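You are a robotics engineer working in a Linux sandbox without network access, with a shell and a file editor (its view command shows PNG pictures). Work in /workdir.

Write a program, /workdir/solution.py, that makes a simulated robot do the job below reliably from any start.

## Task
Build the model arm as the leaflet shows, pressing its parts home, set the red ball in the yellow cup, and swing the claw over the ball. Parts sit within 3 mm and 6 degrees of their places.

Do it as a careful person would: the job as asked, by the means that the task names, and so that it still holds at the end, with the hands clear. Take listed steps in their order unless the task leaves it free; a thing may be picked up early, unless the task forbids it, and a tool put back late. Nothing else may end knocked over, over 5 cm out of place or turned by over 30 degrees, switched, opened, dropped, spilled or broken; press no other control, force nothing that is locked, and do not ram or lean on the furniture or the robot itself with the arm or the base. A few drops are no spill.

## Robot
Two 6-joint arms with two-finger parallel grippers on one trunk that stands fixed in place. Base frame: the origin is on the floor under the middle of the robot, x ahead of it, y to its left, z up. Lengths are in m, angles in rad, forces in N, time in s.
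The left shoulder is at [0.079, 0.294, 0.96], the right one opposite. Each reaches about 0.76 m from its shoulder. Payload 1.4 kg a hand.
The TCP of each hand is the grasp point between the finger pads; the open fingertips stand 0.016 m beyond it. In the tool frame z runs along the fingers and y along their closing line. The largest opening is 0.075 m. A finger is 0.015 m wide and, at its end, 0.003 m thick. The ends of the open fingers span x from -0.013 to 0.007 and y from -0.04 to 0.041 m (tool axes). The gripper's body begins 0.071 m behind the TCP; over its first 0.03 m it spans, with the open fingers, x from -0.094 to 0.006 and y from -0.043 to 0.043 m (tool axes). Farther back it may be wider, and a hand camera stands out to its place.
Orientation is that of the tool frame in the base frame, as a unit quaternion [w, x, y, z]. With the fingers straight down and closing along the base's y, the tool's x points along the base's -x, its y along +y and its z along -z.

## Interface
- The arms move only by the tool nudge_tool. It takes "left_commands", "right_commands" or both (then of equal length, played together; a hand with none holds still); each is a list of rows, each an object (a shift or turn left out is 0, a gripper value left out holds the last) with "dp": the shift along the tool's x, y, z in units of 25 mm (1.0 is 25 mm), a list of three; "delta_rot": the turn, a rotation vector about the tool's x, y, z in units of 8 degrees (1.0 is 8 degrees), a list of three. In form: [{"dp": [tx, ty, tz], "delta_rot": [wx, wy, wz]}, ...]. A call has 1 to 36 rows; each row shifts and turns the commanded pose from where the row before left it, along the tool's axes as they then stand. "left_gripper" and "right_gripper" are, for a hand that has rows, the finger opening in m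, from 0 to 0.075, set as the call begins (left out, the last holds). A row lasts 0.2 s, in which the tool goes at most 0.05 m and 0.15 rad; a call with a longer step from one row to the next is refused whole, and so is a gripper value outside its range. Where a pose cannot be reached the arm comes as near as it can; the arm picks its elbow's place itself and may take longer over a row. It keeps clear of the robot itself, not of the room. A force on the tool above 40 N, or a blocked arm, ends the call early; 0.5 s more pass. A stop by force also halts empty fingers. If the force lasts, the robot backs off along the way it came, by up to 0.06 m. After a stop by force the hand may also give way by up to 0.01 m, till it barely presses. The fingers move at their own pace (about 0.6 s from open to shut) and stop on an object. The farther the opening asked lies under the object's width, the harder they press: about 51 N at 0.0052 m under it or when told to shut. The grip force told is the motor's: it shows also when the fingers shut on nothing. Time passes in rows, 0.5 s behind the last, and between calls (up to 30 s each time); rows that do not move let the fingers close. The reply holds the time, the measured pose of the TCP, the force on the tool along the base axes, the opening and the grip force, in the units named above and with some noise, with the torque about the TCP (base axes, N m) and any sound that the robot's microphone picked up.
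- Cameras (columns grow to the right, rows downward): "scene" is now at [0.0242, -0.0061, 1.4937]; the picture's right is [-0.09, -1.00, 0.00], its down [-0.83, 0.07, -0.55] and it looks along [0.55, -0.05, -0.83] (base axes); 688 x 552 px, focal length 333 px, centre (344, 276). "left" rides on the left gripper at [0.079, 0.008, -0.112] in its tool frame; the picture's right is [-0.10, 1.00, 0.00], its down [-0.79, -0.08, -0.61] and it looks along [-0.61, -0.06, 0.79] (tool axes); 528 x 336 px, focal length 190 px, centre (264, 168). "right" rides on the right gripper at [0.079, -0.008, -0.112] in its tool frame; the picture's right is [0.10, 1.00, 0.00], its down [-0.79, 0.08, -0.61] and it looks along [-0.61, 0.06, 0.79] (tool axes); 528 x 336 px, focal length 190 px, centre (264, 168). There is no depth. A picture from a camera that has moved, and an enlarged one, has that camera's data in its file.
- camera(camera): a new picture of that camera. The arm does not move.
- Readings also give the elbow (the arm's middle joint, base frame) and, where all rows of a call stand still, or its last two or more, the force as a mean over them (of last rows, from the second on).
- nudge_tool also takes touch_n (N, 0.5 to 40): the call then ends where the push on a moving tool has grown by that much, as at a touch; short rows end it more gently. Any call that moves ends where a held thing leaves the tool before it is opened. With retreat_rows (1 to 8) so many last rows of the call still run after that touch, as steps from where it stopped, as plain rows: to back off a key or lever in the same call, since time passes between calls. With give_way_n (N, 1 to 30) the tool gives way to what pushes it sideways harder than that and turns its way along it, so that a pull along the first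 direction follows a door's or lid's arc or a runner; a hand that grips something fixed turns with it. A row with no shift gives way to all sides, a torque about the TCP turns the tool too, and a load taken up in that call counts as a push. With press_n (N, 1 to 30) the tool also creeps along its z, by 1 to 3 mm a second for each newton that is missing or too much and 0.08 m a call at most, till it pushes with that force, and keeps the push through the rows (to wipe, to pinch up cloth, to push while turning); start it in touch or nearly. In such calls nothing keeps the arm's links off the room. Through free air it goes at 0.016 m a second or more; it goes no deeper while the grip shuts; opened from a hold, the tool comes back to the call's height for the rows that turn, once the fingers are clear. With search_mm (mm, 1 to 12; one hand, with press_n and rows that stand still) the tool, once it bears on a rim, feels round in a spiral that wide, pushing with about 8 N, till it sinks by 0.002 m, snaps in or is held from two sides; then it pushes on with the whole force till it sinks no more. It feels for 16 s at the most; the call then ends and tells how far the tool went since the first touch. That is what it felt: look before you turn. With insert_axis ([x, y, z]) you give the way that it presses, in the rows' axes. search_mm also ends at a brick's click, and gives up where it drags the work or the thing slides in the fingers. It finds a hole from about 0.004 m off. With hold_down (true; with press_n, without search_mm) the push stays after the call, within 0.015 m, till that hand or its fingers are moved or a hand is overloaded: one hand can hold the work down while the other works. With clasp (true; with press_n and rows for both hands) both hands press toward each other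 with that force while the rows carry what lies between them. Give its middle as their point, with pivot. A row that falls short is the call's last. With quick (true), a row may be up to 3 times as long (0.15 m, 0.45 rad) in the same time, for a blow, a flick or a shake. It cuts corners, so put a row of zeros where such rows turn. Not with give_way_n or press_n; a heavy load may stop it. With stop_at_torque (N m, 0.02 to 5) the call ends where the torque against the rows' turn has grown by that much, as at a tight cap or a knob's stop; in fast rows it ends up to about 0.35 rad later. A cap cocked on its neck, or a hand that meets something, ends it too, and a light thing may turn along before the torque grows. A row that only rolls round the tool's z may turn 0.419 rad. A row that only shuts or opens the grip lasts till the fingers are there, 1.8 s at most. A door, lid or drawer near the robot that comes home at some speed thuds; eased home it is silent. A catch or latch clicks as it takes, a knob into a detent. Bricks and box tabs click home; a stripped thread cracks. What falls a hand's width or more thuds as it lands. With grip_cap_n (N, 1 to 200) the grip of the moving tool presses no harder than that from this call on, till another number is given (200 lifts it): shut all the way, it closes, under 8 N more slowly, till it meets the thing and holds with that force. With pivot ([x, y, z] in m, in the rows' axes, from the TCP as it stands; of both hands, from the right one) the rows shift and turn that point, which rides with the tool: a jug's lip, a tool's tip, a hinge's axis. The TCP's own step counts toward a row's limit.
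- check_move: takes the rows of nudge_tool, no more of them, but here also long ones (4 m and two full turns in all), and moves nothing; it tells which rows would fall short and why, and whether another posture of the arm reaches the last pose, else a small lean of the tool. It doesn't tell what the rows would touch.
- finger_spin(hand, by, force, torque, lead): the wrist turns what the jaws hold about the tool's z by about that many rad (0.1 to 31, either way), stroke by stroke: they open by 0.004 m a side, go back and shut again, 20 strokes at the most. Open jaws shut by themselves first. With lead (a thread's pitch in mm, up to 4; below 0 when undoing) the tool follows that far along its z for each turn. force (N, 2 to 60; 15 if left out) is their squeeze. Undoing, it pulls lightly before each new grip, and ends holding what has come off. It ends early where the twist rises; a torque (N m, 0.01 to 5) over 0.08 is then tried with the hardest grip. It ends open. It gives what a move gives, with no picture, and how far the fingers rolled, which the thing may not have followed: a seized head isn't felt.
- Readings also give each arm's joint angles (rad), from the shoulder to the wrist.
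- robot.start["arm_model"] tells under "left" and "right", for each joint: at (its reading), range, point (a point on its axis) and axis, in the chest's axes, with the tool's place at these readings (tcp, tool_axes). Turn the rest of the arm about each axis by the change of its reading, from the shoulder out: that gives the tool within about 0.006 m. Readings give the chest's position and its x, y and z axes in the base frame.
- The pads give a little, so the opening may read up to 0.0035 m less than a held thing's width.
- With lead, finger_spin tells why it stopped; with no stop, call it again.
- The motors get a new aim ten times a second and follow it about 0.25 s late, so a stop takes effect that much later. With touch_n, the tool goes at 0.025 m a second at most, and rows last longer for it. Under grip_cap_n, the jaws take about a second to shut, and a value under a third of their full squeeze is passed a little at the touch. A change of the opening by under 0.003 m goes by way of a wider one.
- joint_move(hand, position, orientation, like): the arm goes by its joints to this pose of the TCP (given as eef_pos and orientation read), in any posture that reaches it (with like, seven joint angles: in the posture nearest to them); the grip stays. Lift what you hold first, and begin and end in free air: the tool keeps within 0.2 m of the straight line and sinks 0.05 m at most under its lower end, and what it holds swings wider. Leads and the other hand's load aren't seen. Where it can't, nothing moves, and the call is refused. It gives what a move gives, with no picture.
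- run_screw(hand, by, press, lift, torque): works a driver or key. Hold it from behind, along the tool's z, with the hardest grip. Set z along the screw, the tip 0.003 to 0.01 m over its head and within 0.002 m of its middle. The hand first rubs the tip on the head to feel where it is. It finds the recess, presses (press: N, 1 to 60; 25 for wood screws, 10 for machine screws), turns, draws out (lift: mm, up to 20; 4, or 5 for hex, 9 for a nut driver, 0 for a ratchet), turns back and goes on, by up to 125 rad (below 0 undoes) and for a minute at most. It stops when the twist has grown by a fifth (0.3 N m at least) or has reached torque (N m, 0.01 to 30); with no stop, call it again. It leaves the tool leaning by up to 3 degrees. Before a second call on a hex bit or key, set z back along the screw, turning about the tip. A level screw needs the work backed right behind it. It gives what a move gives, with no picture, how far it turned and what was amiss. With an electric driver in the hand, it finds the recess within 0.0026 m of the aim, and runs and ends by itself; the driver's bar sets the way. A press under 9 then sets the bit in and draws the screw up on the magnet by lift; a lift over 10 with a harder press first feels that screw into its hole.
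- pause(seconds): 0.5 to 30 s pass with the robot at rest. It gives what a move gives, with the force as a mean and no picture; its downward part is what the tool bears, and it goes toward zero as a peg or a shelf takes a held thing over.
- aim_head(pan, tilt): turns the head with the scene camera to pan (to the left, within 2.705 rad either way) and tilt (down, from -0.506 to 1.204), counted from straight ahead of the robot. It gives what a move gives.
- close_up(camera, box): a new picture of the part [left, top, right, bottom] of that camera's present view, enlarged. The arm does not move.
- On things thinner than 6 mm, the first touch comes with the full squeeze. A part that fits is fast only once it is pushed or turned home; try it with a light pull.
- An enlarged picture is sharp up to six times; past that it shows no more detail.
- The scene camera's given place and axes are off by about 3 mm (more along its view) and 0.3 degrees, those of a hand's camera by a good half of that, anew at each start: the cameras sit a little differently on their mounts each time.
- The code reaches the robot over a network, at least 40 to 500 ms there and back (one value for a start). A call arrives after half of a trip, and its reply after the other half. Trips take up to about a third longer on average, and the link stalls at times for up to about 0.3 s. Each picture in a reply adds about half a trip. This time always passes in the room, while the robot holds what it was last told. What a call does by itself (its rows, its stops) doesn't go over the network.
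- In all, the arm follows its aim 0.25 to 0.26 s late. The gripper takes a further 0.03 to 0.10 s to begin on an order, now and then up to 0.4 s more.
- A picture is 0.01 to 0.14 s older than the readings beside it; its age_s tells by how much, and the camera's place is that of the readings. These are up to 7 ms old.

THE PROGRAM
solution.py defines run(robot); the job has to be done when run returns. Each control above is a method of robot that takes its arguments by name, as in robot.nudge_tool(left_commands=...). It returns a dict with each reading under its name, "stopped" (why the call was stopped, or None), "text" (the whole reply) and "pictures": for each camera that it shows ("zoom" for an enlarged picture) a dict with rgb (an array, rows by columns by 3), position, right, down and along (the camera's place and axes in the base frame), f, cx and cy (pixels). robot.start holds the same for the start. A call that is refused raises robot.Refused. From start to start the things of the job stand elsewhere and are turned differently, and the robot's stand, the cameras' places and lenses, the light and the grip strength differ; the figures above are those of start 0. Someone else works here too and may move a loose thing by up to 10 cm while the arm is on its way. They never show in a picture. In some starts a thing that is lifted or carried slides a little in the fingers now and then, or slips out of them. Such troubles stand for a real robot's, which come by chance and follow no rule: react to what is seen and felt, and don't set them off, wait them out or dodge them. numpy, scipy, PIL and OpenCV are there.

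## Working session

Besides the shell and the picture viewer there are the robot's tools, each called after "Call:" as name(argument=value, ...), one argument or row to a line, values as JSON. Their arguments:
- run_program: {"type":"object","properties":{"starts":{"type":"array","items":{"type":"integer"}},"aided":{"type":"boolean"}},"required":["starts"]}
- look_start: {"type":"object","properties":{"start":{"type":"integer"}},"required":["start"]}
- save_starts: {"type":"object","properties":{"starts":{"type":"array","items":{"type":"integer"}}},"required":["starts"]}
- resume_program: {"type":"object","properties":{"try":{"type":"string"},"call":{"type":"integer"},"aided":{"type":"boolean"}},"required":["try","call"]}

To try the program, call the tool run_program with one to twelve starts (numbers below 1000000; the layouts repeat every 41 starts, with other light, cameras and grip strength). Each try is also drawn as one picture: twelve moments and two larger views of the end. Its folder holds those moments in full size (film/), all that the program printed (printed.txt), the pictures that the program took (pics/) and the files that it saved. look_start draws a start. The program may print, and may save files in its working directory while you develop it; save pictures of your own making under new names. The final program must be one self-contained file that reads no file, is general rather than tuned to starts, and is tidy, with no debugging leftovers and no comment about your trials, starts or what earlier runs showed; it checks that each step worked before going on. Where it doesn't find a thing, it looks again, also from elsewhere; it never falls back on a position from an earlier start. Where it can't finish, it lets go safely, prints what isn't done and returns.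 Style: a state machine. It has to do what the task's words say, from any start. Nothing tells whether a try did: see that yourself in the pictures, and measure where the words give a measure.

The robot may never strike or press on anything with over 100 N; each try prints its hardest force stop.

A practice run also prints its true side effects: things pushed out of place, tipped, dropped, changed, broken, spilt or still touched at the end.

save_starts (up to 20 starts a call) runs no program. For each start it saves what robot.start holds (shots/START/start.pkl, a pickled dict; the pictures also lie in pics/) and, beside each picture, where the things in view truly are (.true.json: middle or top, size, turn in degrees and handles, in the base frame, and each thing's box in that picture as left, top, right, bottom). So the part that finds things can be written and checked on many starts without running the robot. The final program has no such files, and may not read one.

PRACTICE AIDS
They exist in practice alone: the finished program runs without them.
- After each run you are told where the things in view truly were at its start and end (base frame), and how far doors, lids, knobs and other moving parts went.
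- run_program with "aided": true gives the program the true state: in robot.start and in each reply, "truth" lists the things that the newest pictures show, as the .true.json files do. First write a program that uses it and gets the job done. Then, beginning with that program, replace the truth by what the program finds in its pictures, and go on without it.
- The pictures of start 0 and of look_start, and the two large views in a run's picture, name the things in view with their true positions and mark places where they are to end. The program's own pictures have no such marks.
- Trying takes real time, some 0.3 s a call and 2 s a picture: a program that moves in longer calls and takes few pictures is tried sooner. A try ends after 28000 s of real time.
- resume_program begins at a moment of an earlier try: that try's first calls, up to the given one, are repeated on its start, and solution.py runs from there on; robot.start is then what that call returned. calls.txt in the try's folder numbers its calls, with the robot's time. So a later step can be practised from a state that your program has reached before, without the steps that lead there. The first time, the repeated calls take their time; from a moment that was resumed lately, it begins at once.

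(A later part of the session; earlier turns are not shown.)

```bash
cd /workdir; cat src/i_plan.py src/k_routes.py
```

```text
# ---------------------------------------------------------------------------------------------
# Planning: clearance, grasps and ways through the air
# ---------------------------------------------------------------------------------------------

class Scene:
    """Obstacles above a floor: convex solids, each with its planes, its skin and its bounding box.

    Distances are told only up to far.
    """

    def __init__(self, bodies, floor=-np.inf, far=0.04):
        self.floor, self.far, self.planes, self.skins, boxes = floor, far, [], [], []
        for body, solid in ((body, solid) for body in bodies for solid in body.shape.solids):
            normals, corners = solid["normals"] @ body.T[:3, :3].T, apply(body.T, solid["corners"])
            self.planes.append(np.column_stack([normals, solid["offsets"] + normals @ body.T[:3, 3]]))
            self.skins.append(np.column_stack([apply(body.T, solid["skin"][:, :3]), solid["skin"][:, 3]]))
            boxes.append([corners.min(0) - solid["fillet"], corners.max(0) + solid["fillet"]])
        self.low, self.high = np.array(boxes).reshape(-1, 2, 3).swapaxes(0, 1)

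    def narrowed(self, level=-np.inf):
        """The scene for close work, with only what stands out over a level."""
        scene = copy.copy(self)
        scene.far, scene.floor = 12 * MM, self.floor if level < self.floor else -np.inf
        scene.high = np.where(self.high[:, 2:] > level, self.high, -np.inf)
        return scene

    def near(self, points, radius):
        """The solids near some points, and the box in which they count."""
        low, high = points.min(0) - radius - self.far, points.max(0) + radius + self.far
        return np.flatnonzero(((self.low < high) & (self.high > low)).all(1)), low, high

    def distance(self, points, radii, near=None):
        """Least distance of some small spheres from the obstacles."""
        near = self.near(points, radii.max())[0] if near is None else near
        bottoms = points[:, 2] - radii
        least = min(self.far, bottoms.min() - self.floor)
        if len(near):
            planes, some = [self.planes[i] for i in near], bottoms <= self.high[near, 2].max() + self.far
            firsts, planes = np.cumsum([0] + list(map(len, planes[:-1]))), np.concatenate(planes)
            heights = np.maximum.reduceat(points[some] @ planes[:, :3].T - planes[:, 3], firsts, axis=1)
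            least = (heights - radii[some, None]).min(initial=least)
        return least

    def clearance(self, body):
        points, radii = skin(body), body.shape.skin[:, 3]
        near, low, high = self.near(points, radii.max())
        least = self.distance(points, radii, near)
        if len(near):
            theirs = np.concatenate([self.skins[i] for i in near])
            theirs = theirs[((theirs[:, :3] + theirs[:, 3:] > low) & (theirs[:, :3] - theirs[:, 3:] < high)).all(1)]
            least = (body.shape.distance(apply(inverse(body.T), theirs[:, :3])) - theirs[:, 3]).min(initial=least)
        return least

    def leaves_room(self, body, slack):
        cores = apply(body.T, [solid["middle"] for solid in body.shape.solids])
        return self.distance(cores, np.zeros(len(cores))) > 0 and self.clearance(body) > -slack

    def hand_clearance(self, T, opening, hopeless=-np.inf):
        """Clearance of a gripper, with more allowed for the parts far from its fingertips."""
        least = np.inf
        for body, allowance in zip(gripper(T, opening), (0, 0, 4 * MM, 5 * MM)):
            if least > hopeless:
                least = min(least, self.clearance(body) - allowance)
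        return least

    def arm_clearance(self, chain, q):
        spine = chain.spine(q)
        return self.distance(spine, np.full(len(spine), LIMB.ball))


def backed(T, distance):
    """The tool drawn back along its fingers."""
    T = T.copy()
    T[..., :3, 3] -= distance * T[..., :3, 2]
    return T


def raised(T, height):
    T = T.copy()
    T[..., 2, 3] += height
    return T


def outer(T, share=1.0):
    """The pose from which a grasp is approached."""
    return raised(backed(T, share * 0.03), share * 0.02)


def reach_cost(chain, poses, rise=12 * MM, least=0.06):
    """Cost of working at each pose, by the room that the joints have left there and above."""
    q, room = chain.solve(np.array([poses, raised(poses, rise), outer(poses)]))
    room = room.min(0)
    cost = 3 * np.maximum(1 - room / 0.3, 0) ** 2 + 0.1 * np.abs(q[0, ..., 5]) + 1.5 * (1 + poses[..., 2, 2]) ** 2
    return np.where(room > least, cost, np.inf)


def squeeze_cost(clearance, least=1 * MM):
    return np.inf if clearance < least else 4 * max(1 - clearance / (7 * MM), 0) ** 2


class Hold:
    """A grasp of a part that is at a pose, with the tool's pose T and what it costs an arm there."""

    def __init__(self, arm, grasp, part, T, cost=0.0, gape=None):
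        self.arm, self.grasp, self.part, self.T, self.cost, self.gape = arm, grasp, part, T, cost, gape

    def check(self, scene, itself, gaps, least):
        """Add the cost of passing the obstacles, for the best of the gaps beside the part."""
        T, best = raised(self.T, 2.5 * MM), np.inf
        whole, beside = scene.narrowed(), scene.narrowed(itself.low[:, 2].min() + 4 * MM)
        for spare, price in gaps:
            if price >= best:
                break
            gape = min(self.grasp.width + 2 * spare, 0.075)
            price += 0.5 * squeeze_cost(whole.hand_clearance(T, gape, least), least)
            cost = 0.0
            for share in (0, 0.4, 1.0):
                if price + cost < best:
                    cost = max(cost, squeeze_cost(beside.hand_clearance(outer(T, share), gape, least), least))
            if price + cost < best and itself.hand_clearance(self.T, gape, least) > least:
                best, self.gape = price + cost, gape
        if best < np.inf and scene.arm_clearance(self.arm.chain, self.arm.chain.solve(self.T)[0]) < least:
            best = np.inf
        self.cost += best


class Manner:
    """How a part may be held: the gaps beside it, and the leans and swivels of the tool, each with a cost.

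    A tool that is askew squares the part to its pads as it shuts, and lets it settle as it opens.
    Only a narrow part swivels between the pads; a wide one jams. A bold manner does with less margin.
    """

    def __init__(self, gaps, leans=(0,), swivels=(0,), bold=False):
        self.gaps, self.bold = [(spare * MM, cost) for spare, cost in gaps], bold
        self.askew = [(rot(EX * lean * DEG), rot(EZ * swivel * DEG), abs(lean) / 8 + abs(swivel) / 10)
                      for lean, swivel in itertools.product(leans, swivels)]


GAPS = [(9, 0.0), (5, 0.4), (3, 1.0)]
TAKING = {False: Manner([(9, 0.0), (5, 0.8)], (0, -12, 12), (0, -20, 20)),
          True: Manner(GAPS, (0, -12, 12, -22, 22), (0, -12, 12, -24, 24, -34, 34), True)}
LAYING = {bold: Manner(GAPS, (0, -14, 14), bold=bold) for bold in (False, True)}
FITTING = {bold: Manner(GAPS, bold=bold) for bold in (False, True)}
PASSING_GAPS = (6 * MM, 9 * MM)


def lowest(shape, T):
    return (apply(T, shape.skin[:, :3])[:, 2] - shape.skin[:, 3]).min()


def best_hold(arm, grasp, kind, T, scene, manner, rise=12 * MM):
    """The best way to have a part at T in a grasp, or None."""
    if (T @ grasp.T)[2, 2] > -0.2 and len(kind.turns) == 1:
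        return None
    askew = manner.askew if len(kind.turns) == 1 and kind.shape.radius < 0.08 else manner.askew[:1]
    askew = [each for each in askew if grasp.width < 32 * MM or each[1][0, 0] == 1]
    ways = [(T @ turn, *each) for turn in kind.turns for each in askew]
    tools = np.array([part @ grasp.T for part, *_ in ways])
    for tool, (_, lean, swivel, _) in zip(tools, ways):
        tip = apply(tool, 10 * MM * EZ)
        tool[:3, :3] = swivel @ tool[:3, :3] @ lean
        tool[:3, 3] = tip - 10 * MM * tool[:3, 2]
    least_room, least_gap = (0.02, -1.5 * MM) if grasp.taken or manner.bold else (0.06, 1 * MM)
    costs = reach_cost(arm.chain, tools, rise, least_room) + [each[-1] for each in ways]
    costs[tools[:, 2, 2] > -0.4] = np.inf
    best, itself = None, None
    for index in np.argsort(costs):
        if costs[index] >= (best.cost - 0.2 if best else np.inf):
            break
        itself = itself or Scene([Body("", kind.shape, T)], far=7 * MM)
        part, tool = ways[index][0], tools[index]
        if manner is LAYING[manner.bold]:
            tool = raised(tool, lowest(kind.shape, part) - lowest(kind.shape, tool @ inverse(grasp.T)))
        hold = Hold(arm, grasp, part, tool, costs[index])
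        hold.check(scene, itself, manner.gaps, least_gap)
        if hold.cost < (best.cost if best else np.inf):
            best = hold
    return best


def eased(corners, stride=0.085):
    """Joint angles along a chain of straight legs, with a gentle start and end."""
    corners = np.array(corners)
    lengths = np.abs(np.diff(corners, axis=0) * (1, 1, 1, 0.7, 0.7, 0.65)).max(1) + 1e-9
    marks = np.r_[0, np.cumsum(lengths)]
    count = int(marks[-1] / stride) + 3
    pace = np.minimum(np.minimum(np.arange(count), np.arange(count)[::-1]) + 1, 3.0)
    stops = np.cumsum(pace) / pace.sum() * marks[-1]
    return np.array([np.interp(stops, marks, corners[:, joint]) for joint in range(6)]).T


def way(arm, goal, scene):
    """A path of joint angles to the goal on which the arm and its load keep clear of the scene."""
    def clearance(q):
        T = arm.chain.forward(q)
        least = min(scene.hand_clearance(T, arm.opening), scene.arm_clearance(arm.chain, q))
        return min(least, scene.clearance(arm.load.at(T @ arm.grip))) if arm.load else least

    def lifted(q, by):
        return np.clip(q + by, arm.chain.limits[:, 0] + 0.08, arm.chain.limits[:, 1] - 0.08)

    lifts = np.array([(0, 0, 0, 0, 0, 0), (0, -0.12, 0, 0.06, 0, 0), (0, -0.28, 0.08, 0.1, 0, 0),
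                      (0, -0.5, 0.22, 0.15, 0, 0), (0, -0.8, 0.45, 0.15, 0, 0)])
    ends = np.array([arm.q, goal])
    at_ends = np.array([clearance(q) for q in ends]) - 1 * MM
    best = (-np.inf, None)
    for first, second in sorted(itertools.product(range(len(lifts)), repeat=2), key=sum):
        corners = [arm.q, lifted(arm.q, lifts[first]), lifted(goal, lifts[second]), goal]
        samples, worst = eased(corners, 0.05), np.inf
        for q in samples[np.argsort(np.arange(len(samples)) % 5)]:
            wanted = min(0.025, *(at_ends + 0.05 * np.linalg.norm(ends - q, axis=1)))
            worst = min(worst, clearance(q) - wanted)
            if worst <= best[0]:
                break
        if worst > best[0]:
            best = (worst, corners)
        if worst >= 0:
            break
    if best[0] < -0.02:
        raise Trouble(f"there is no free way for the {arm.hand} arm")
    return eased(best[1])
# ---------------------------------------------------------------------------------------------
# Routes of a part to its seat: straight there, by a free spot, or from hand to hand
# ---------------------------------------------------------------------------------------------

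class State(enum.Enum):
    (BEGIN, SURVEY, SEARCH, CHOOSE, PICK, STAGE, HAND_OVER, MOUNT, INSPECT, SWING, VERIFY, RECOVER, GIVE_UP,
     DONE) = range(14)


class Route:
    """What is to be done next with a part: the state, the holds that it needs, and the cost of all the way."""

    def __init__(self, cost=np.inf, state=None, *holds, angle=None):
        self.cost, self.state, self.holds, self.angle = cost, state, holds, angle


def cheapest(routes):
    return min(routes, key=lambda route: route.cost, default=Route())


class Router:
    """Plans for one part and one seat. A clasp is a pair of an arm and a grasp."""

    STAGING, PASSING = 3.0, 4.0

    def __init__(self, world, arms, part, step, misgivings, bold=False):
        self.world, self.arms, self.part, self.step, self.misgivings = world, arms, part, step, misgivings
        self.bold = bold
        self.kind, self.scene = KINDS[part.name], world.scene(without=part)
        self.clasps = list(itertools.product(arms, self.kind.holds))

    def holds(self, clasps, T, manner, rise=12 * MM):
        found = {clasp: best_hold(*clasp, self.kind, T, self.scene, manner, rise) for clasp in clasps}
        return {clasp: hold for clasp, hold in found.items() if hold}

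    def price(self, clasp):
        """The cost of a clasp, with that of the troubles that it and its like have had."""
        arm, grasp = clasp
        return grasp.cost + self.misgivings.get(clasp, 0) + self.misgivings.get((arm, grasp.width), 0)

    def mounts(self, clasps):
        """For each clasp that can press the part home, the route that does so."""
        holds = self.holds([clasp for clasp in clasps if clasp[1].fits], self.world.seat(self.step),
                           FITTING[self.bold], self.step.travel + 12 * MM)
        return {clasp: Route(hold.cost + clasp[1].taken * clasp[1].cost, State.MOUNT, hold)
                for clasp, hold in holds.items()}

    def ground(self):
        """Maps of the desk: the height of what would bear the part, and the distance from things in its way."""
        world = self.world
        plates = [body for body in world.bodies() if body.name in PLATES]
        heights = np.where(world.bare, world.floor, 0.0)
        paint(heights, np.concatenate([rim(plate, 0) for plate in plates]), world.floor)
        for plate in plates:
            paint(heights, rim(plate, 3 * MM), 0.0)
            paint(heights, rim(plate, -4 * MM), plate.T[2, 3] + PLATES[plate.name][1])
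        free = np.ones(heights.shape, np.uint8)
        for points, low, high in zip(self.scene.skins, self.scene.low, self.scene.high):
            if low[2] < world.floor + 0.05 and high[2] > world.floor + 9 * MM and norm(high - low) < 0.33:
                paint(free, np.concatenate([points[:, :3] + points[:, 3:] * way for way in (EX, -EX, EY, -EY)]), 0)
        level = cv2.morphologyEx(heights, cv2.MORPH_GRADIENT, np.ones((3, 3))) == 0
        return heights * level, cv2.distanceTransform(free, cv2.DIST_L2, 3) * CELL

    def spots(self, rests):
        """Poses in which the part would rest on the board, on the base or on bare desk, with a cost for each."""
        heights, room = self.ground()
        board = next((body.T for body in self.world.loose if body.name == "board"), self.world.model["base"].T)
        stride, turn = (3, 10) if self.kind.shape.radius > 0.1 else (5, 20 * len(self.kind.turns))
        grid = DESK_GRID[8:-24:stride, 50:-10:stride].reshape(-1, 2)
        places, costs = [], []
        for rest, yaw in itertools.product(rests, yaw_of(board) + np.arange(0, 360, turn) * DEG):
            feet = skin(self.part.at(flat_pose(0, 0, 0, yaw) @ rest))
            feet = np.unique(np.rint(feet[feet[:, 2] < 0.03, :2] / (2 * CELL)), axis=0) * 2 * CELL
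            cells = tuple(np.clip(desk_cells(grid[:, None] + feet), 0, np.array(room.shape) - 1).T)
            low, high, spare = heights[cells].min(0), heights[cells].max(0), room[cells].min(0)
            good = (low > 0) & (high == low) & (spare > 4 * MM)
            places += [flat_pose(*xy, z, yaw) @ rest for xy, z in zip(grid[good], low[good])]
            costs += list(30 * np.abs(low[good] - board[2, 3]) + np.maximum(1 - spare[good] / 0.045, 0))
        return np.reshape(places, (-1, 4, 4)), np.array(costs)

    def staged(self, firsts, onward):
        """The cheapest route that lays the part down from one clasp and takes it up in another.

        firsts and onward give the cost of the way to and from each clasp.
        """
        def table(costs):
            return np.array([cost + np.min([reach_cost(arm.chain, places @ (turn @ grasp.T))
                                            for turn in self.kind.turns], axis=0)
                             for (arm, grasp), cost in costs.items()])

        def best_at(costs, bounds, T, manner):
            best = Route()
            for bound, clasp in sorted(zip(bounds, costs), key=lambda pair: pair[0])[:8]:
                hold = bound < best.cost - 0.2 and best_hold(*clasp, self.kind, T, self.scene, manner)
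                best = cheapest([best, Route(costs[clasp] + hold.cost, None, hold)]) if hold else best
            return best

        if not firsts or not onward:
            return Route()
        places, extra = self.spots(self.kind.rests[:self.kind.steady])
        putting, taking = table(firsts), table(onward)
        bounds = self.STAGING + extra + putting.min(0) + taking.min(0)
        best, tried = Route(), []
        for index in np.argsort(bounds):
            T = places[index]
            if bounds[index] >= best.cost - 0.3 or len(tried) > (15 if best.state else 80):
                break
            if any(np.abs((T - other) * (0.04, 0.04, 0.04, 1)).max() < 0.026 for other in tried) \
                    or self.scene.clearance(self.part.at(raised(T, 10 * MM))) < (4 if self.bold else 8) * MM:
                continue
            tried.append(T)
            take = best_at(onward, taking[:, index], T, TAKING[False])
            put = best_at(firsts, putting[:, index], T, LAYING[self.bold]) if take.holds else take
            best = cheapest([best, Route(self.STAGING + extra[index] + put.cost + take.cost, State.STAGE, *put.holds)])
        return best

    def anywhere(self, firsts):
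        """The route that only puts the part down, however it then comes to lie."""
        (arm, grasp), = firsts
        rests = [self.kind.shape.resting(grasp.T[:3, :3] @ rot(EY * tilt * DEG) @ -EZ) for tilt in (0, -25, 25)]
        rests = [raised(rest, max(2 * MM - apply(rest @ grasp.T, 18 * MM * EZ)[2], 0)) for rest in rests]
        places, costs = self.spots(rests + self.kind.rests[:self.kind.steady])
        costs += reach_cost(arm.chain, places @ grasp.T) + 100 * (places @ np.r_[self.kind.shape.middle, 1])[:, 2]
        for T in places[np.argsort(costs)[:3000:10]]:
            hold = (self.scene.clearance(self.part.at(raised(T, 20 * MM))) > 19 * MM
                    and best_hold(arm, grasp, self.kind, T, self.scene, LAYING[True]))
            if hold:
                return Route(hold.cost, State.STAGE, hold)
        return Route()

    def meetings(self):
        """Poses of the part in the air between the arms."""
        ahead = np.mean([body.T[0, 3] for body in self.world.bodies() if body.name in PLATES])
        turns = Rotation.random(1200, random_state=0).as_matrix()
        return np.array([pose((ahead - back, side, self.world.floor + height), turn)
                         for back, side, height in ((0.04, 0.0, 0.13), (0.05, 0.07, 0.16), (0.08, 0.0, 0.22))
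                         for turn in turns])

    def get_along(self, giving, taking):
        """The cost of two grippers passing each other on one part."""
        key = (giving, taking)
        if key not in self.kind.pairs:
            part = [self.part.at(np.eye(4))]
            gapes = [grasp.width + 2 * spare for grasp, spare in zip(key, PASSING_GAPS)]
            least = np.inf
            for mover, other in ((1, 0), (0, 1)):
                there = Scene(gripper(key[other].T, key[other].width))
                for back in (0, 0.02, 0.05):
                    T = backed(key[mover].T, back)
                    if least > 3 * MM:
                        least = min(least, there.hand_clearance(T, gapes[mover]))
                    if least > 3 * MM and not giving.taken and Scene(part).hand_clearance(T, gapes[mover]) < 1 * MM:
                        least = 0
            self.kind.pairs[key] = squeeze_cost(least / 3, 1 * MM)
        return self.kind.pairs[key]

    def passes(self, clasps, onward):
        """For each clasp, the cheapest route that hands the part to the other arm."""
        def arms_clear(give, take):
            postures = [hold.arm.chain.solve(hold.T)[0] for hold in (give, take)]
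            giver = Scene(give.arm.bodies(postures[0], give.gape))
            return (min(giver.arm_clearance(take.arm.chain, postures[1]), giver.hand_clearance(take.T, take.gape) * 5,
                        self.scene.clearance(self.part.at(give.part)) - 10 * MM,
                        *(self.scene.hand_clearance(hold.T, hold.gape) for hold in (give, take)),
                        *(self.scene.arm_clearance(hold.arm.chain, q) for hold, q in zip((give, take), postures)))
                    > 12 * MM)

        def in_air(arm, grasp):
            return reach_cost(arm.chain, places @ grasp.T, least=0.02 if grasp.taken else 0.12) \
                + np.where(arm.chain.solve(backed(places @ grasp.T, 0.06))[1] > 0.03, 0, np.inf)

        places = self.meetings()
        taking = {clasp: cost + in_air(*clasp) for clasp, cost in onward.items()}
        routes = {}
        for giver, grasp in clasps:
            takers = [clasp for clasp in taking if clasp[0] is not giver]
            giving, best = takers and in_air(giver, grasp), Route()
            for clasp in sorted(takers, key=lambda clasp: (giving + taking[clasp]).min()):
                costs = self.PASSING + giving + taking[clasp]
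                costs += self.get_along(grasp, clasp[1]) if costs.min() < best.cost - 0.3 else np.inf
                for index in np.argsort(costs)[:12]:
                    if costs[index] >= best.cost:
                        break
                    holds = [Hold(arm, each, places[index], places[index] @ each.T, gape=each.width + 2 * spare)
                             for (arm, each), spare in zip(((giver, grasp), clasp), PASSING_GAPS)]
                    best = Route(costs[index], State.HAND_OVER, *holds) if arms_clear(*holds) else best
            if best.state:
                routes[giver, grasp] = best
        return routes

    def costs_of(self, routes):
        return {clasp: route.cost + self.price(clasp) for clasp, route in routes.items() if not clasp[1].taken}

    def from_above(self):
        """The clasps that suit the part when it has been laid down."""
        return [clasp for clasp in self.clasps
                if any((rest @ clasp[1].T)[2, 2] < -0.75 for rest in self.kind.rests[:self.kind.steady])]

    def onward(self, firsts):
        """The cheapest route from any of some clasps, each with the cost of getting it."""
        def joined(routes):
            return [Route(firsts[clasp] + route.cost, route.state, *route.holds)
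                    for clasp, route in routes.items() if clasp in firsts]

        mounts = self.mounts(firsts)
        best = cheapest(joined(mounts))
        floor = min(firsts.values(), default=np.inf)
        if best.cost > floor + self.STAGING + 1:
            mounts = self.costs_of({**mounts, **self.mounts(clasp for clasp in self.clasps if clasp not in firsts)})
            best = cheapest([best, self.staged(firsts, mounts)])
            if best.cost > floor + self.PASSING + 5 and mounts:
                best = cheapest([best] + joined(self.passes(firsts, mounts)))
            if best.cost > floor + self.STAGING + self.PASSING + 6 and mounts:
                best = cheapest([best, self.staged(firsts, self.costs_of(self.passes(self.from_above(), mounts)))])
        return best

    def aside(self, firsts):
        """The route that lays the part where it can best be fetched when its turn comes."""
        mounts = self.costs_of(self.mounts(self.clasps))
        costs = {clasp: 15 + self.price(clasp) for clasp in self.from_above()}
        if self.part.name == "jaw":
            costs.update(self.costs_of(self.passes(costs, mounts)))
        return self.staged(firsts, {**costs, **mounts})

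    def picks(self):
        """For each clasp that can take the part where it lies, the hold."""
        return self.holds(self.clasps, self.part.T, TAKING[self.bold])

    def from_rest(self, picks, plan):
        """The route that begins with picking the part up."""
        best = plan({clasp: hold.cost + self.price(clasp) for clasp, hold in picks.items()})
        if not best.state:
            return best
        return Route(best.cost, State.PICK, picks[best.holds[0].arm, best.holds[0].grasp])

    def from_hand(self, arm, plan):
        """The route of the part as it really lies in the fingers.

        A grasp that has failed is rather changed, and a part that does not show in the hand is just put down.
        """
        doubt = 3 * self.misgivings.get((arm, arm.grasp), 0) ** 2
        firsts = {(arm, Grasp(inverse(arm.grip), arm.grasp.width, doubt, arm.grasp.fits, taken=True)): 0.0}
        route = plan(firsts) if arm.sees_load() else Route()
        if not route.state and arm.sees_load():
            self.bold = True
            route = plan(firsts)
        if route.cost < 30:
            return route
        down = self.anywhere(firsts)
        return down if down.state else route


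SWINGS = np.array([54, 42, 31, 20]) * DEG


def ease_of_pick(world, arms, part):
    """The cost of the easiest way to take a part where it lies, with the claw swung wherever that helps."""
    kind, best = KINDS[part.name], np.inf
    for each in [world] + [world.imagined(swing=angle) for angle in SWINGS[-2:] if "boom" in world.model]:
        scene = each.scene(without=part)
        for arm, grasp in sorted(itertools.product(arms, kind.holds), key=lambda clasp: clasp[1].cost):
            hold = grasp.cost < best - 1 and best_hold(arm, grasp, kind, part.T, scene, TAKING[False])
            best = min(best, grasp.cost + hold.cost) if hold else best
    return best


def swing_route(world, arms, target, misgivings):
    """The push on the boom that brings it nearest to an angle."""
    kind, best = KINDS["boom"], Route()
    angles = np.linspace(world.swing(), target, int(abs(target - world.swing()) / (10 * DEG)) + 2)
    worlds = [world.imagined(swing=angle) for angle in angles]
    scenes = [each.scene(without=each.model["boom"]) for each in worlds]
    for arm, grasp in sorted(itertools.product(arms, BOOM_PUSHES), key=lambda clasp: clasp[1].cost):
        price = grasp.cost + misgivings.get((arm, grasp), 0) + misgivings.get((arm, grasp.width), 0)
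        holds = (best_hold(arm, grasp, kind, each.model["boom"].T, scene, FITTING[False])
                 for each, scene in zip(worlds, scenes))
        holds = list(itertools.takewhile(bool, holds)) if price < best.cost else []
        if len(holds) > 1:
            holds[0].gape = min(hold.gape for hold in holds)
            cost = price + max(hold.cost for hold in holds) + 2 * (len(angles) - len(holds))
            best = cheapest([best, Route(cost, State.SWING, holds[0], angle=angles[len(holds) - 1])])
    return best


def fetching(world, arms, misgivings, bold):
    """The part for the next step that is easiest to bring there, and its route.

    The route is a swing of the claw if that makes it much easier; the claw stays well away from the cup.
    """
    def easiest(world):
        routers = [Router(world, arms, part, step, misgivings, bold) for part in world.loose if part.name == step.kind]
        return min(((router.part, router.from_rest(router.picks(), router.onward)) for router in routers),
                   key=lambda pair: pair[1].cost)

    step = world.to_do()[0]
    part, route = easiest(world)
    if "boom" in world.model and route.cost > 4:
        costs = {angle: easiest(world.imagined(swing=angle))[1].cost + abs(angle - world.swing())
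                 for angle in SWINGS if abs(angle - world.swing()) > 6 * DEG}
        for angle in sorted(costs, key=costs.get):
            swing = swing_route(world, arms, angle, misgivings) if costs[angle] < route.cost - 1.2 else Route()
            if swing.angle == angle or (swing.state and not route.state):
                return part, Route(costs[angle], swing.state, *swing.holds, angle=swing.angle)
    return part, route


def next_route(world, arms, misgivings):
    """The part to be moved next, and its route."""
    steps = world.to_do()

    def early(part):
        """A part that the next step would bury is first laid aside."""
        index = max(i for i, step in enumerate(steps) if step.kind == part.name)
        return Router(world.imagined(steps[:index]), arms, part, steps[index], misgivings)

    for arm in arms:
        if arm.load:
            router = Router(world, arms, arm.load, steps[0], misgivings)
            if arm.load.name == steps[0].kind:
                return arm.load, router.from_hand(arm, router.onward)
            router = early(arm.load)
            return arm.load, router.from_hand(arm, router.aside)
    after = world.imagined(steps[:1])
    for part in world.loose:
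        if KINDS[part.name].holds and part.name != steps[0].kind:
            later = ease_of_pick(after, arms, part) if norm(part.middle - world.seat(steps[0])[:3, 3]) < 0.3 else 0
            if later > 4 and later > ease_of_pick(world, arms, part) + 2:
                router = early(part)
                route = router.from_rest(Router(world, arms, part, steps[0], misgivings).picks(), router.aside)
                if route.state:
                    return part, route
    part, route = fetching(world, arms, misgivings, False)
    if route.cost > 16:
        bolder = fetching(world, arms, misgivings, True)
        return bolder if bolder[1].cost < route.cost - 4 else (part, route)
    return part, route
```

```bash
cd /workdir; cat src/f_arm.py; ps aux | grep t_survey | head
```

```text
# ---------------------------------------------------------------------------------------------
# One arm: soft joints with friction, whose true angles differ from their readings
# ---------------------------------------------------------------------------------------------

SHOULDER = np.eye(6)[1]


class Trouble(Exception):
    """A step did not go as expected; the text says what was seen or felt."""


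class Arm:
    """The error of the readings is tracked by a Kalman filter that pictures from the hand correct.

    Its state: a lasting and a passing error of each joint, and the shift of the whole arm.
    """

    CAMERA_PLACE = {"left": (0.079, 0.008, -0.1123), "right": (0.079, -0.008, -0.1123)}
    STIFFNESS = np.array([80, 80, 80, 10, 10, 10.0])
    FRICTION = np.array([12.5, 27, 18, 22, 21, 18]) * 1e-3
    MOST_SAG = np.array([3, 50, 50, 50, 30, 20]) * 1e-3
    FLEX = np.array([0, 0.03, 0.035, 0.07, 0.11, 0.08])
    PLAY = np.array([0.0043, 0, 0, 0, 0, 0])
    JERKINESS = np.array([1.2, 1.5, 1.2, 0.8, 0.8, 0.4])
    LASTING_ERROR = np.array([0.8, 1.0, 1.0, 2.0, 2.0, 2.0]) * DEG
    PASSING_ERROR = np.array([0.25, 0.35, 0.45, 0.9, 0.9, 0.9]) * DEG
    JITTER = np.array([1.0, 1.0, 1.0, 2.5, 2.5, 2.5]) * 1e-3

    def __init__(self, robot, hand):
        self.robot, self.hand = robot, hand
        self.chain = Chain(robot.start, hand)
        self.error, self.sight = np.zeros(15), np.array(robot.start["pictures"]["scene"]["along"])
        self.forget()
        self.sag = np.array([0, -3, -3, 1, 0, -1]) * 1e-3
        self.band = self.FRICTION.copy()
        self.aim = self.read = self.chain.solve(self.told(robot.start))[0]
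        self.take(robot.start)
        self.camera = View(robot.start["pictures"][hand])
        self.mount = pose(self.CAMERA_PLACE[hand], self.told(robot.start)[:3, :3].T @ self.camera.T[:3, :3])
        self.load, self.grip = None, None

    def forget(self):
        """The head, by which things are placed, errs most along its line of sight."""
        self.doubt = np.diag(np.r_[self.LASTING_ERROR, self.PASSING_ERROR, [3.5 * MM] * 3] ** 2)
        self.doubt[12:, 12:] += np.outer(self.sight, self.sight) * (8 * MM) ** 2

    def told(self, reply):
        w, *axis = reply[self.hand + "_orientation"]
        return pose(reply[self.hand + "_eef_pos"], rot(unit(np.array(axis, float)) * 2 * np.arctan2(norm(axis), w)))

    def take(self, reply):
        """Note the pose that the motors tell. The passing error fades with the way gone."""
        self.reply, self.opening = reply, reply[self.hand + "_width"]
        self.motors = self.chain.solve(shifted(self.told(reply), self.chain.shift))[0]
        strain = self.aim - self.motors
        read = self.motors - self.FLEX * strain - self.PLAY * np.tanh(strain / 0.01)
        way = norm(read - self.read)
        keep = np.repeat([1.0, np.exp(-way), 1.0], [6, 6, 3])
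        fresh = (1 - np.exp(-2 * way)) * self.PASSING_ERROR ** 2 + min(way / 0.02, 1) * self.JITTER ** 2
        self.error = keep * self.error
        self.doubt = keep[:, None] * self.doubt * keep + np.diag(np.r_[np.zeros(6), fresh, np.zeros(3)])
        self.read = read

    @property
    def offset(self):
        return self.error[:6] + self.error[6:12]

    @property
    def q(self):
        return self.read + self.offset

    @property
    def T(self):
        return self.chain.forward(self.q)

    @property
    def held(self):
        return self.load.at(self.T @ self.grip)

    def bodies(self, q, opening):
        """The gripper and the forearm, as obstacles for the other arm."""
        return gripper(self.chain.forward(q), opening) + [Body("limb", LIMB, pose(at)) for at in self.chain.spine(q)]

    def sensitivity(self, point):
        return np.c_[np.tile(self.chain.jacobian(self.q, point), 2), np.eye(6, 3)]

    def scatter(self, point):
        """Covariance of the hand's pose, as a twist about point."""
        slope = self.sensitivity(point)
        return slope @ self.doubt @ slope.T + np.linalg.inv(spread(0.2, 0.05))

    def correct(self, seen, point, covariance):
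        """Take in that the hand was seen at a pose, with that covariance about point."""
        scatter = self.scatter(point)
        gain = self.doubt @ self.sensitivity(point).T @ np.linalg.inv(scatter)
        self.doubt = self.doubt - gain @ (scatter - covariance) @ gain.T
        for _ in range(2):
            move = seen @ inverse(self.T)
            self.error = self.error + gain @ np.r_[apply(move, point) - point, rotvec(move[:3, :3])]
            self.chain.shift, self.chain.bias = self.error[12:], self.error[:6]

    def picture(self, box):
        view = View(self.robot.close_up(camera=self.hand, box=box.tolist())["pictures"]["zoom"])
        view.T = self.T @ self.mount
        return view

    def send(self, aims, opening=None, **options):
        """Play the poses of these joint aims, one row each."""
        rows, last = [], self.chain.forward(self.aim)
        for aim in aims:
            start, end = last, self.chain.forward(aim)
            step = gap(start, end)
            count = int(max(norm(step[:3]) / 0.045, norm(step[3:]) / 0.14)) + 1
            for share in np.arange(1, count + 1) / count:
                here = between(start, end, share)
                local = inverse(last) @ here
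                rows.append({"dp": (local[:3, 3] / 0.025).tolist(),
                             "delta_rot": (rotvec(local[:3, :3]) / (8 * DEG)).tolist()})
                last = here
        if opening is not None:
            options[self.hand + "_gripper"] = float(np.clip(opening, 0, 0.075))
        self.aim = aims[-1]
        for first in range(0, len(rows), 36):
            self.take(self.robot.nudge_tool(**{self.hand + "_commands": rows[first:first + 36]}, **options))
            if self.reply["stopped"]:
                self.aim = self.motors
                break
        return self.reply["stopped"]

    def play(self, aims, opening=None):
        """Aim the joints, as far as they can follow; it is trouble if the arm is stopped."""
        aims = np.clip(aims, self.chain.limits[:, 0] + 0.01, self.chain.limits[:, 1] - 0.01)
        aims[:, 2] = np.maximum(aims[:, 2], 0.42)
        stopped = self.send(aims, opening)
        if stopped:
            raise Trouble(f"the {self.hand} arm was stopped: {stopped}")

    def leads(self, path):
        """For true joint angles, the aims that lead each joint by its friction, and the last way of each."""
        last, side, aims = self.read, np.zeros(6), []
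        for goal in np.array(path) - self.offset:
            side = np.where(np.abs(goal - last) < 1e-9, 0, np.clip(side + (goal - last) / 0.0005, -1, 1))
            aims.append(goal + self.sag + self.band * side)
            last = goal
        return aims, side

    def follow(self, path, opening=None):
        """Go through true joint angles, come to rest without strain, and learn from how far each joint missed."""
        aims, side = self.leads(path)
        begin, goal = self.read, path[-1] - self.offset
        self.play(aims + aims[-1:] * min(len(aims), 2) + [goal + self.sag], opening)
        miss, asked = np.clip(goal - self.read, -0.02, 0.02), (goal - begin) * side
        stuck = (self.read - begin) * side < np.minimum(0.3 * asked, 0.001)
        change = (asked > 0.0012) * np.where(stuck, side * np.clip(asked, 0.002, 0.005), 0.5 * miss)
        self.sag = np.clip(self.sag + 0.6 * change, -self.MOST_SAG, self.MOST_SAG)
        self.band = np.clip(self.band + 0.4 * change * side, 0.5 * self.FRICTION, 1.8 * self.FRICTION)

    def clipped(self, q):
        """The nearest true joint angles that the arm can reach against its friction."""
        return np.clip(q, self.chain.limits[:, 0] + self.offset + 0.03, self.chain.limits[:, 1] + self.offset - 0.03)

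    def attainable(self, q):
        """Where the wrist is at a limit, the tool keeps its place and gives up some of its turn."""
        place, q = self.chain.forward(q)[:3, 3], np.r_[q[:3], self.clipped(q)[3:]]
        for _ in range(2):
            q[:3] += np.linalg.solve(self.chain.jacobian(q)[:3, :3], place - self.chain.forward(q)[:3, 3])
        return q

    def line(self, goal, speed=0.012, start=None):
        """Joint angles along the straight line to a pose."""
        start = self.T if start is None else start
        step = gap(start, goal)
        count = int(max(norm(step[:3]) / speed, norm(step[3:]) / (6 * speed))) + 1
        path, room = self.chain.solve(np.array([between(start, goal, (i + 1) / count) for i in range(count)]))
        if room.min() < -0.08:
            raise Trouble(f"the {self.hand} arm cannot reach that far")
        return np.array([self.attainable(q) for q in path])

    def go(self, goal, speed=0.012, opening=None):
        self.follow(self.line(goal, speed), opening)

    def miss(self, q, goal, local):
        """What is wanting at these joint angles: at a point that rides with the tool, and in turn."""
        T = self.chain.forward(q)
        return np.r_[apply(goal, local) - apply(T, local), gap(T, goal)[3:]]

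    def least_move(self, q, goal, local, within, prices=JERKINESS):
        """The small move toward a pose that is worth making, given that each joint moves in jerks."""
        miss = self.miss(q, goal, local) / within
        slope = self.chain.jacobian(q, apply(goal, local)) / within[:, None]
        best = (np.inf, None)
        for used in itertools.product((0, 1), repeat=6):
            move = np.linalg.solve((slope * used).T @ (slope * used) + 100 * np.eye(6), (slope * used).T @ miss)
            move = (self.clipped(q + move) - q) * used
            cost = ((miss - slope @ move) ** 2).sum() + prices @ used
            best = (cost, move) if cost < best[0] else best
        return best[1]

    def trim(self, goal, within, tries=3):
        """Bring the tool to a pose by small moves."""
        for _ in range(tries):
            move = self.least_move(self.q, goal, np.zeros(3), within)
            if not move.any():
                return
            self.follow([self.q + move])

    def dropped(self, q, local, height):
        """The joint angles at which the shoulder alone has brought a point of the tool to a height."""
        q = q.copy()
        for _ in range(2):
            point = apply(self.chain.forward(q), local)
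            q[1] += (height - point[2]) / self.chain.jacobian(q, point)[2, 1]
        return q

    def line_up(self, goal, local, within, tries=6):
        """Hover so that the shoulder alone will lower the tool onto a pose. Tells how far the tool had to go."""
        height, begin = apply(goal, local)[2], apply(self.T, local)
        for _ in range(tries):
            landed = self.dropped(self.q, local, height)
            hover = landed + self.least_move(landed, goal, local, within, self.JERKINESS * (1 - SHOULDER))
            hover[1] = self.q[1]
            if not 2 * MM < apply(self.chain.forward(hover), local)[2] - height < 9 * MM:
                hover = self.dropped(hover, local, height + 5.5 * MM)
            if np.allclose(hover, self.q):
                break
            self.follow([hover])
        return norm(apply(self.T, local) - begin)

    def bracing(self, point, force):
        """What the aims need on top, for a downward force on a point."""
        return self.chain.jacobian(self.q, point)[:3].T @ (-force * EZ) / self.STIFFNESS

    def lean(self, q, point, force):
        """Bear down toward q with the shoulder, while the other joints stay stuck where they are."""
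        self.play([q - self.offset + self.sag + self.band * SHOULDER + self.bracing(point, force)] * 2)

    def press(self, goal, point, force):
        """Bear down toward a pose with all joints."""
        self.play([self.leads([self.chain.solve(goal)[0]])[0][0] + self.bracing(point, force)] * 2)

    def wiggle(self, goal, point, force, radius):
        """Bear down toward a pose and circle round it, which frees the joints to give way."""
        poses = [shifted(goal, (x, y, 0)) for x, y in [*ring(0, 0, radius, 8)] * 2 + [(0, 0)] * 2]
        self.play(self.leads(self.chain.solve(np.array(poses))[0])[0] + self.bracing(point, force))

    def relax(self, opening=None, rows=1):
        """Aim at where the arm is, so that it bears on nothing."""
        self.play([self.read + self.sag] * rows, opening)

    def jump(self, q):
        """Go by the joints through free air, which also tells exactly what the arm is aiming at."""
        T = shifted(self.chain.forward(q), -self.chain.shift)
        turn = rotvec(T[:3, :3])
        orientation = np.r_[np.cos(norm(turn) / 2), unit(turn) * np.sin(norm(turn) / 2)]
        reply = self.robot.joint_move(hand=self.hand, position=T[:3, 3].tolist(), orientation=orientation.tolist())
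        self.aim = np.array(q, float)
        self.take(reply)
agent     8482  0.0  0.0   4320  2656 ?        S    00:22   0:00 grep t_survey
```

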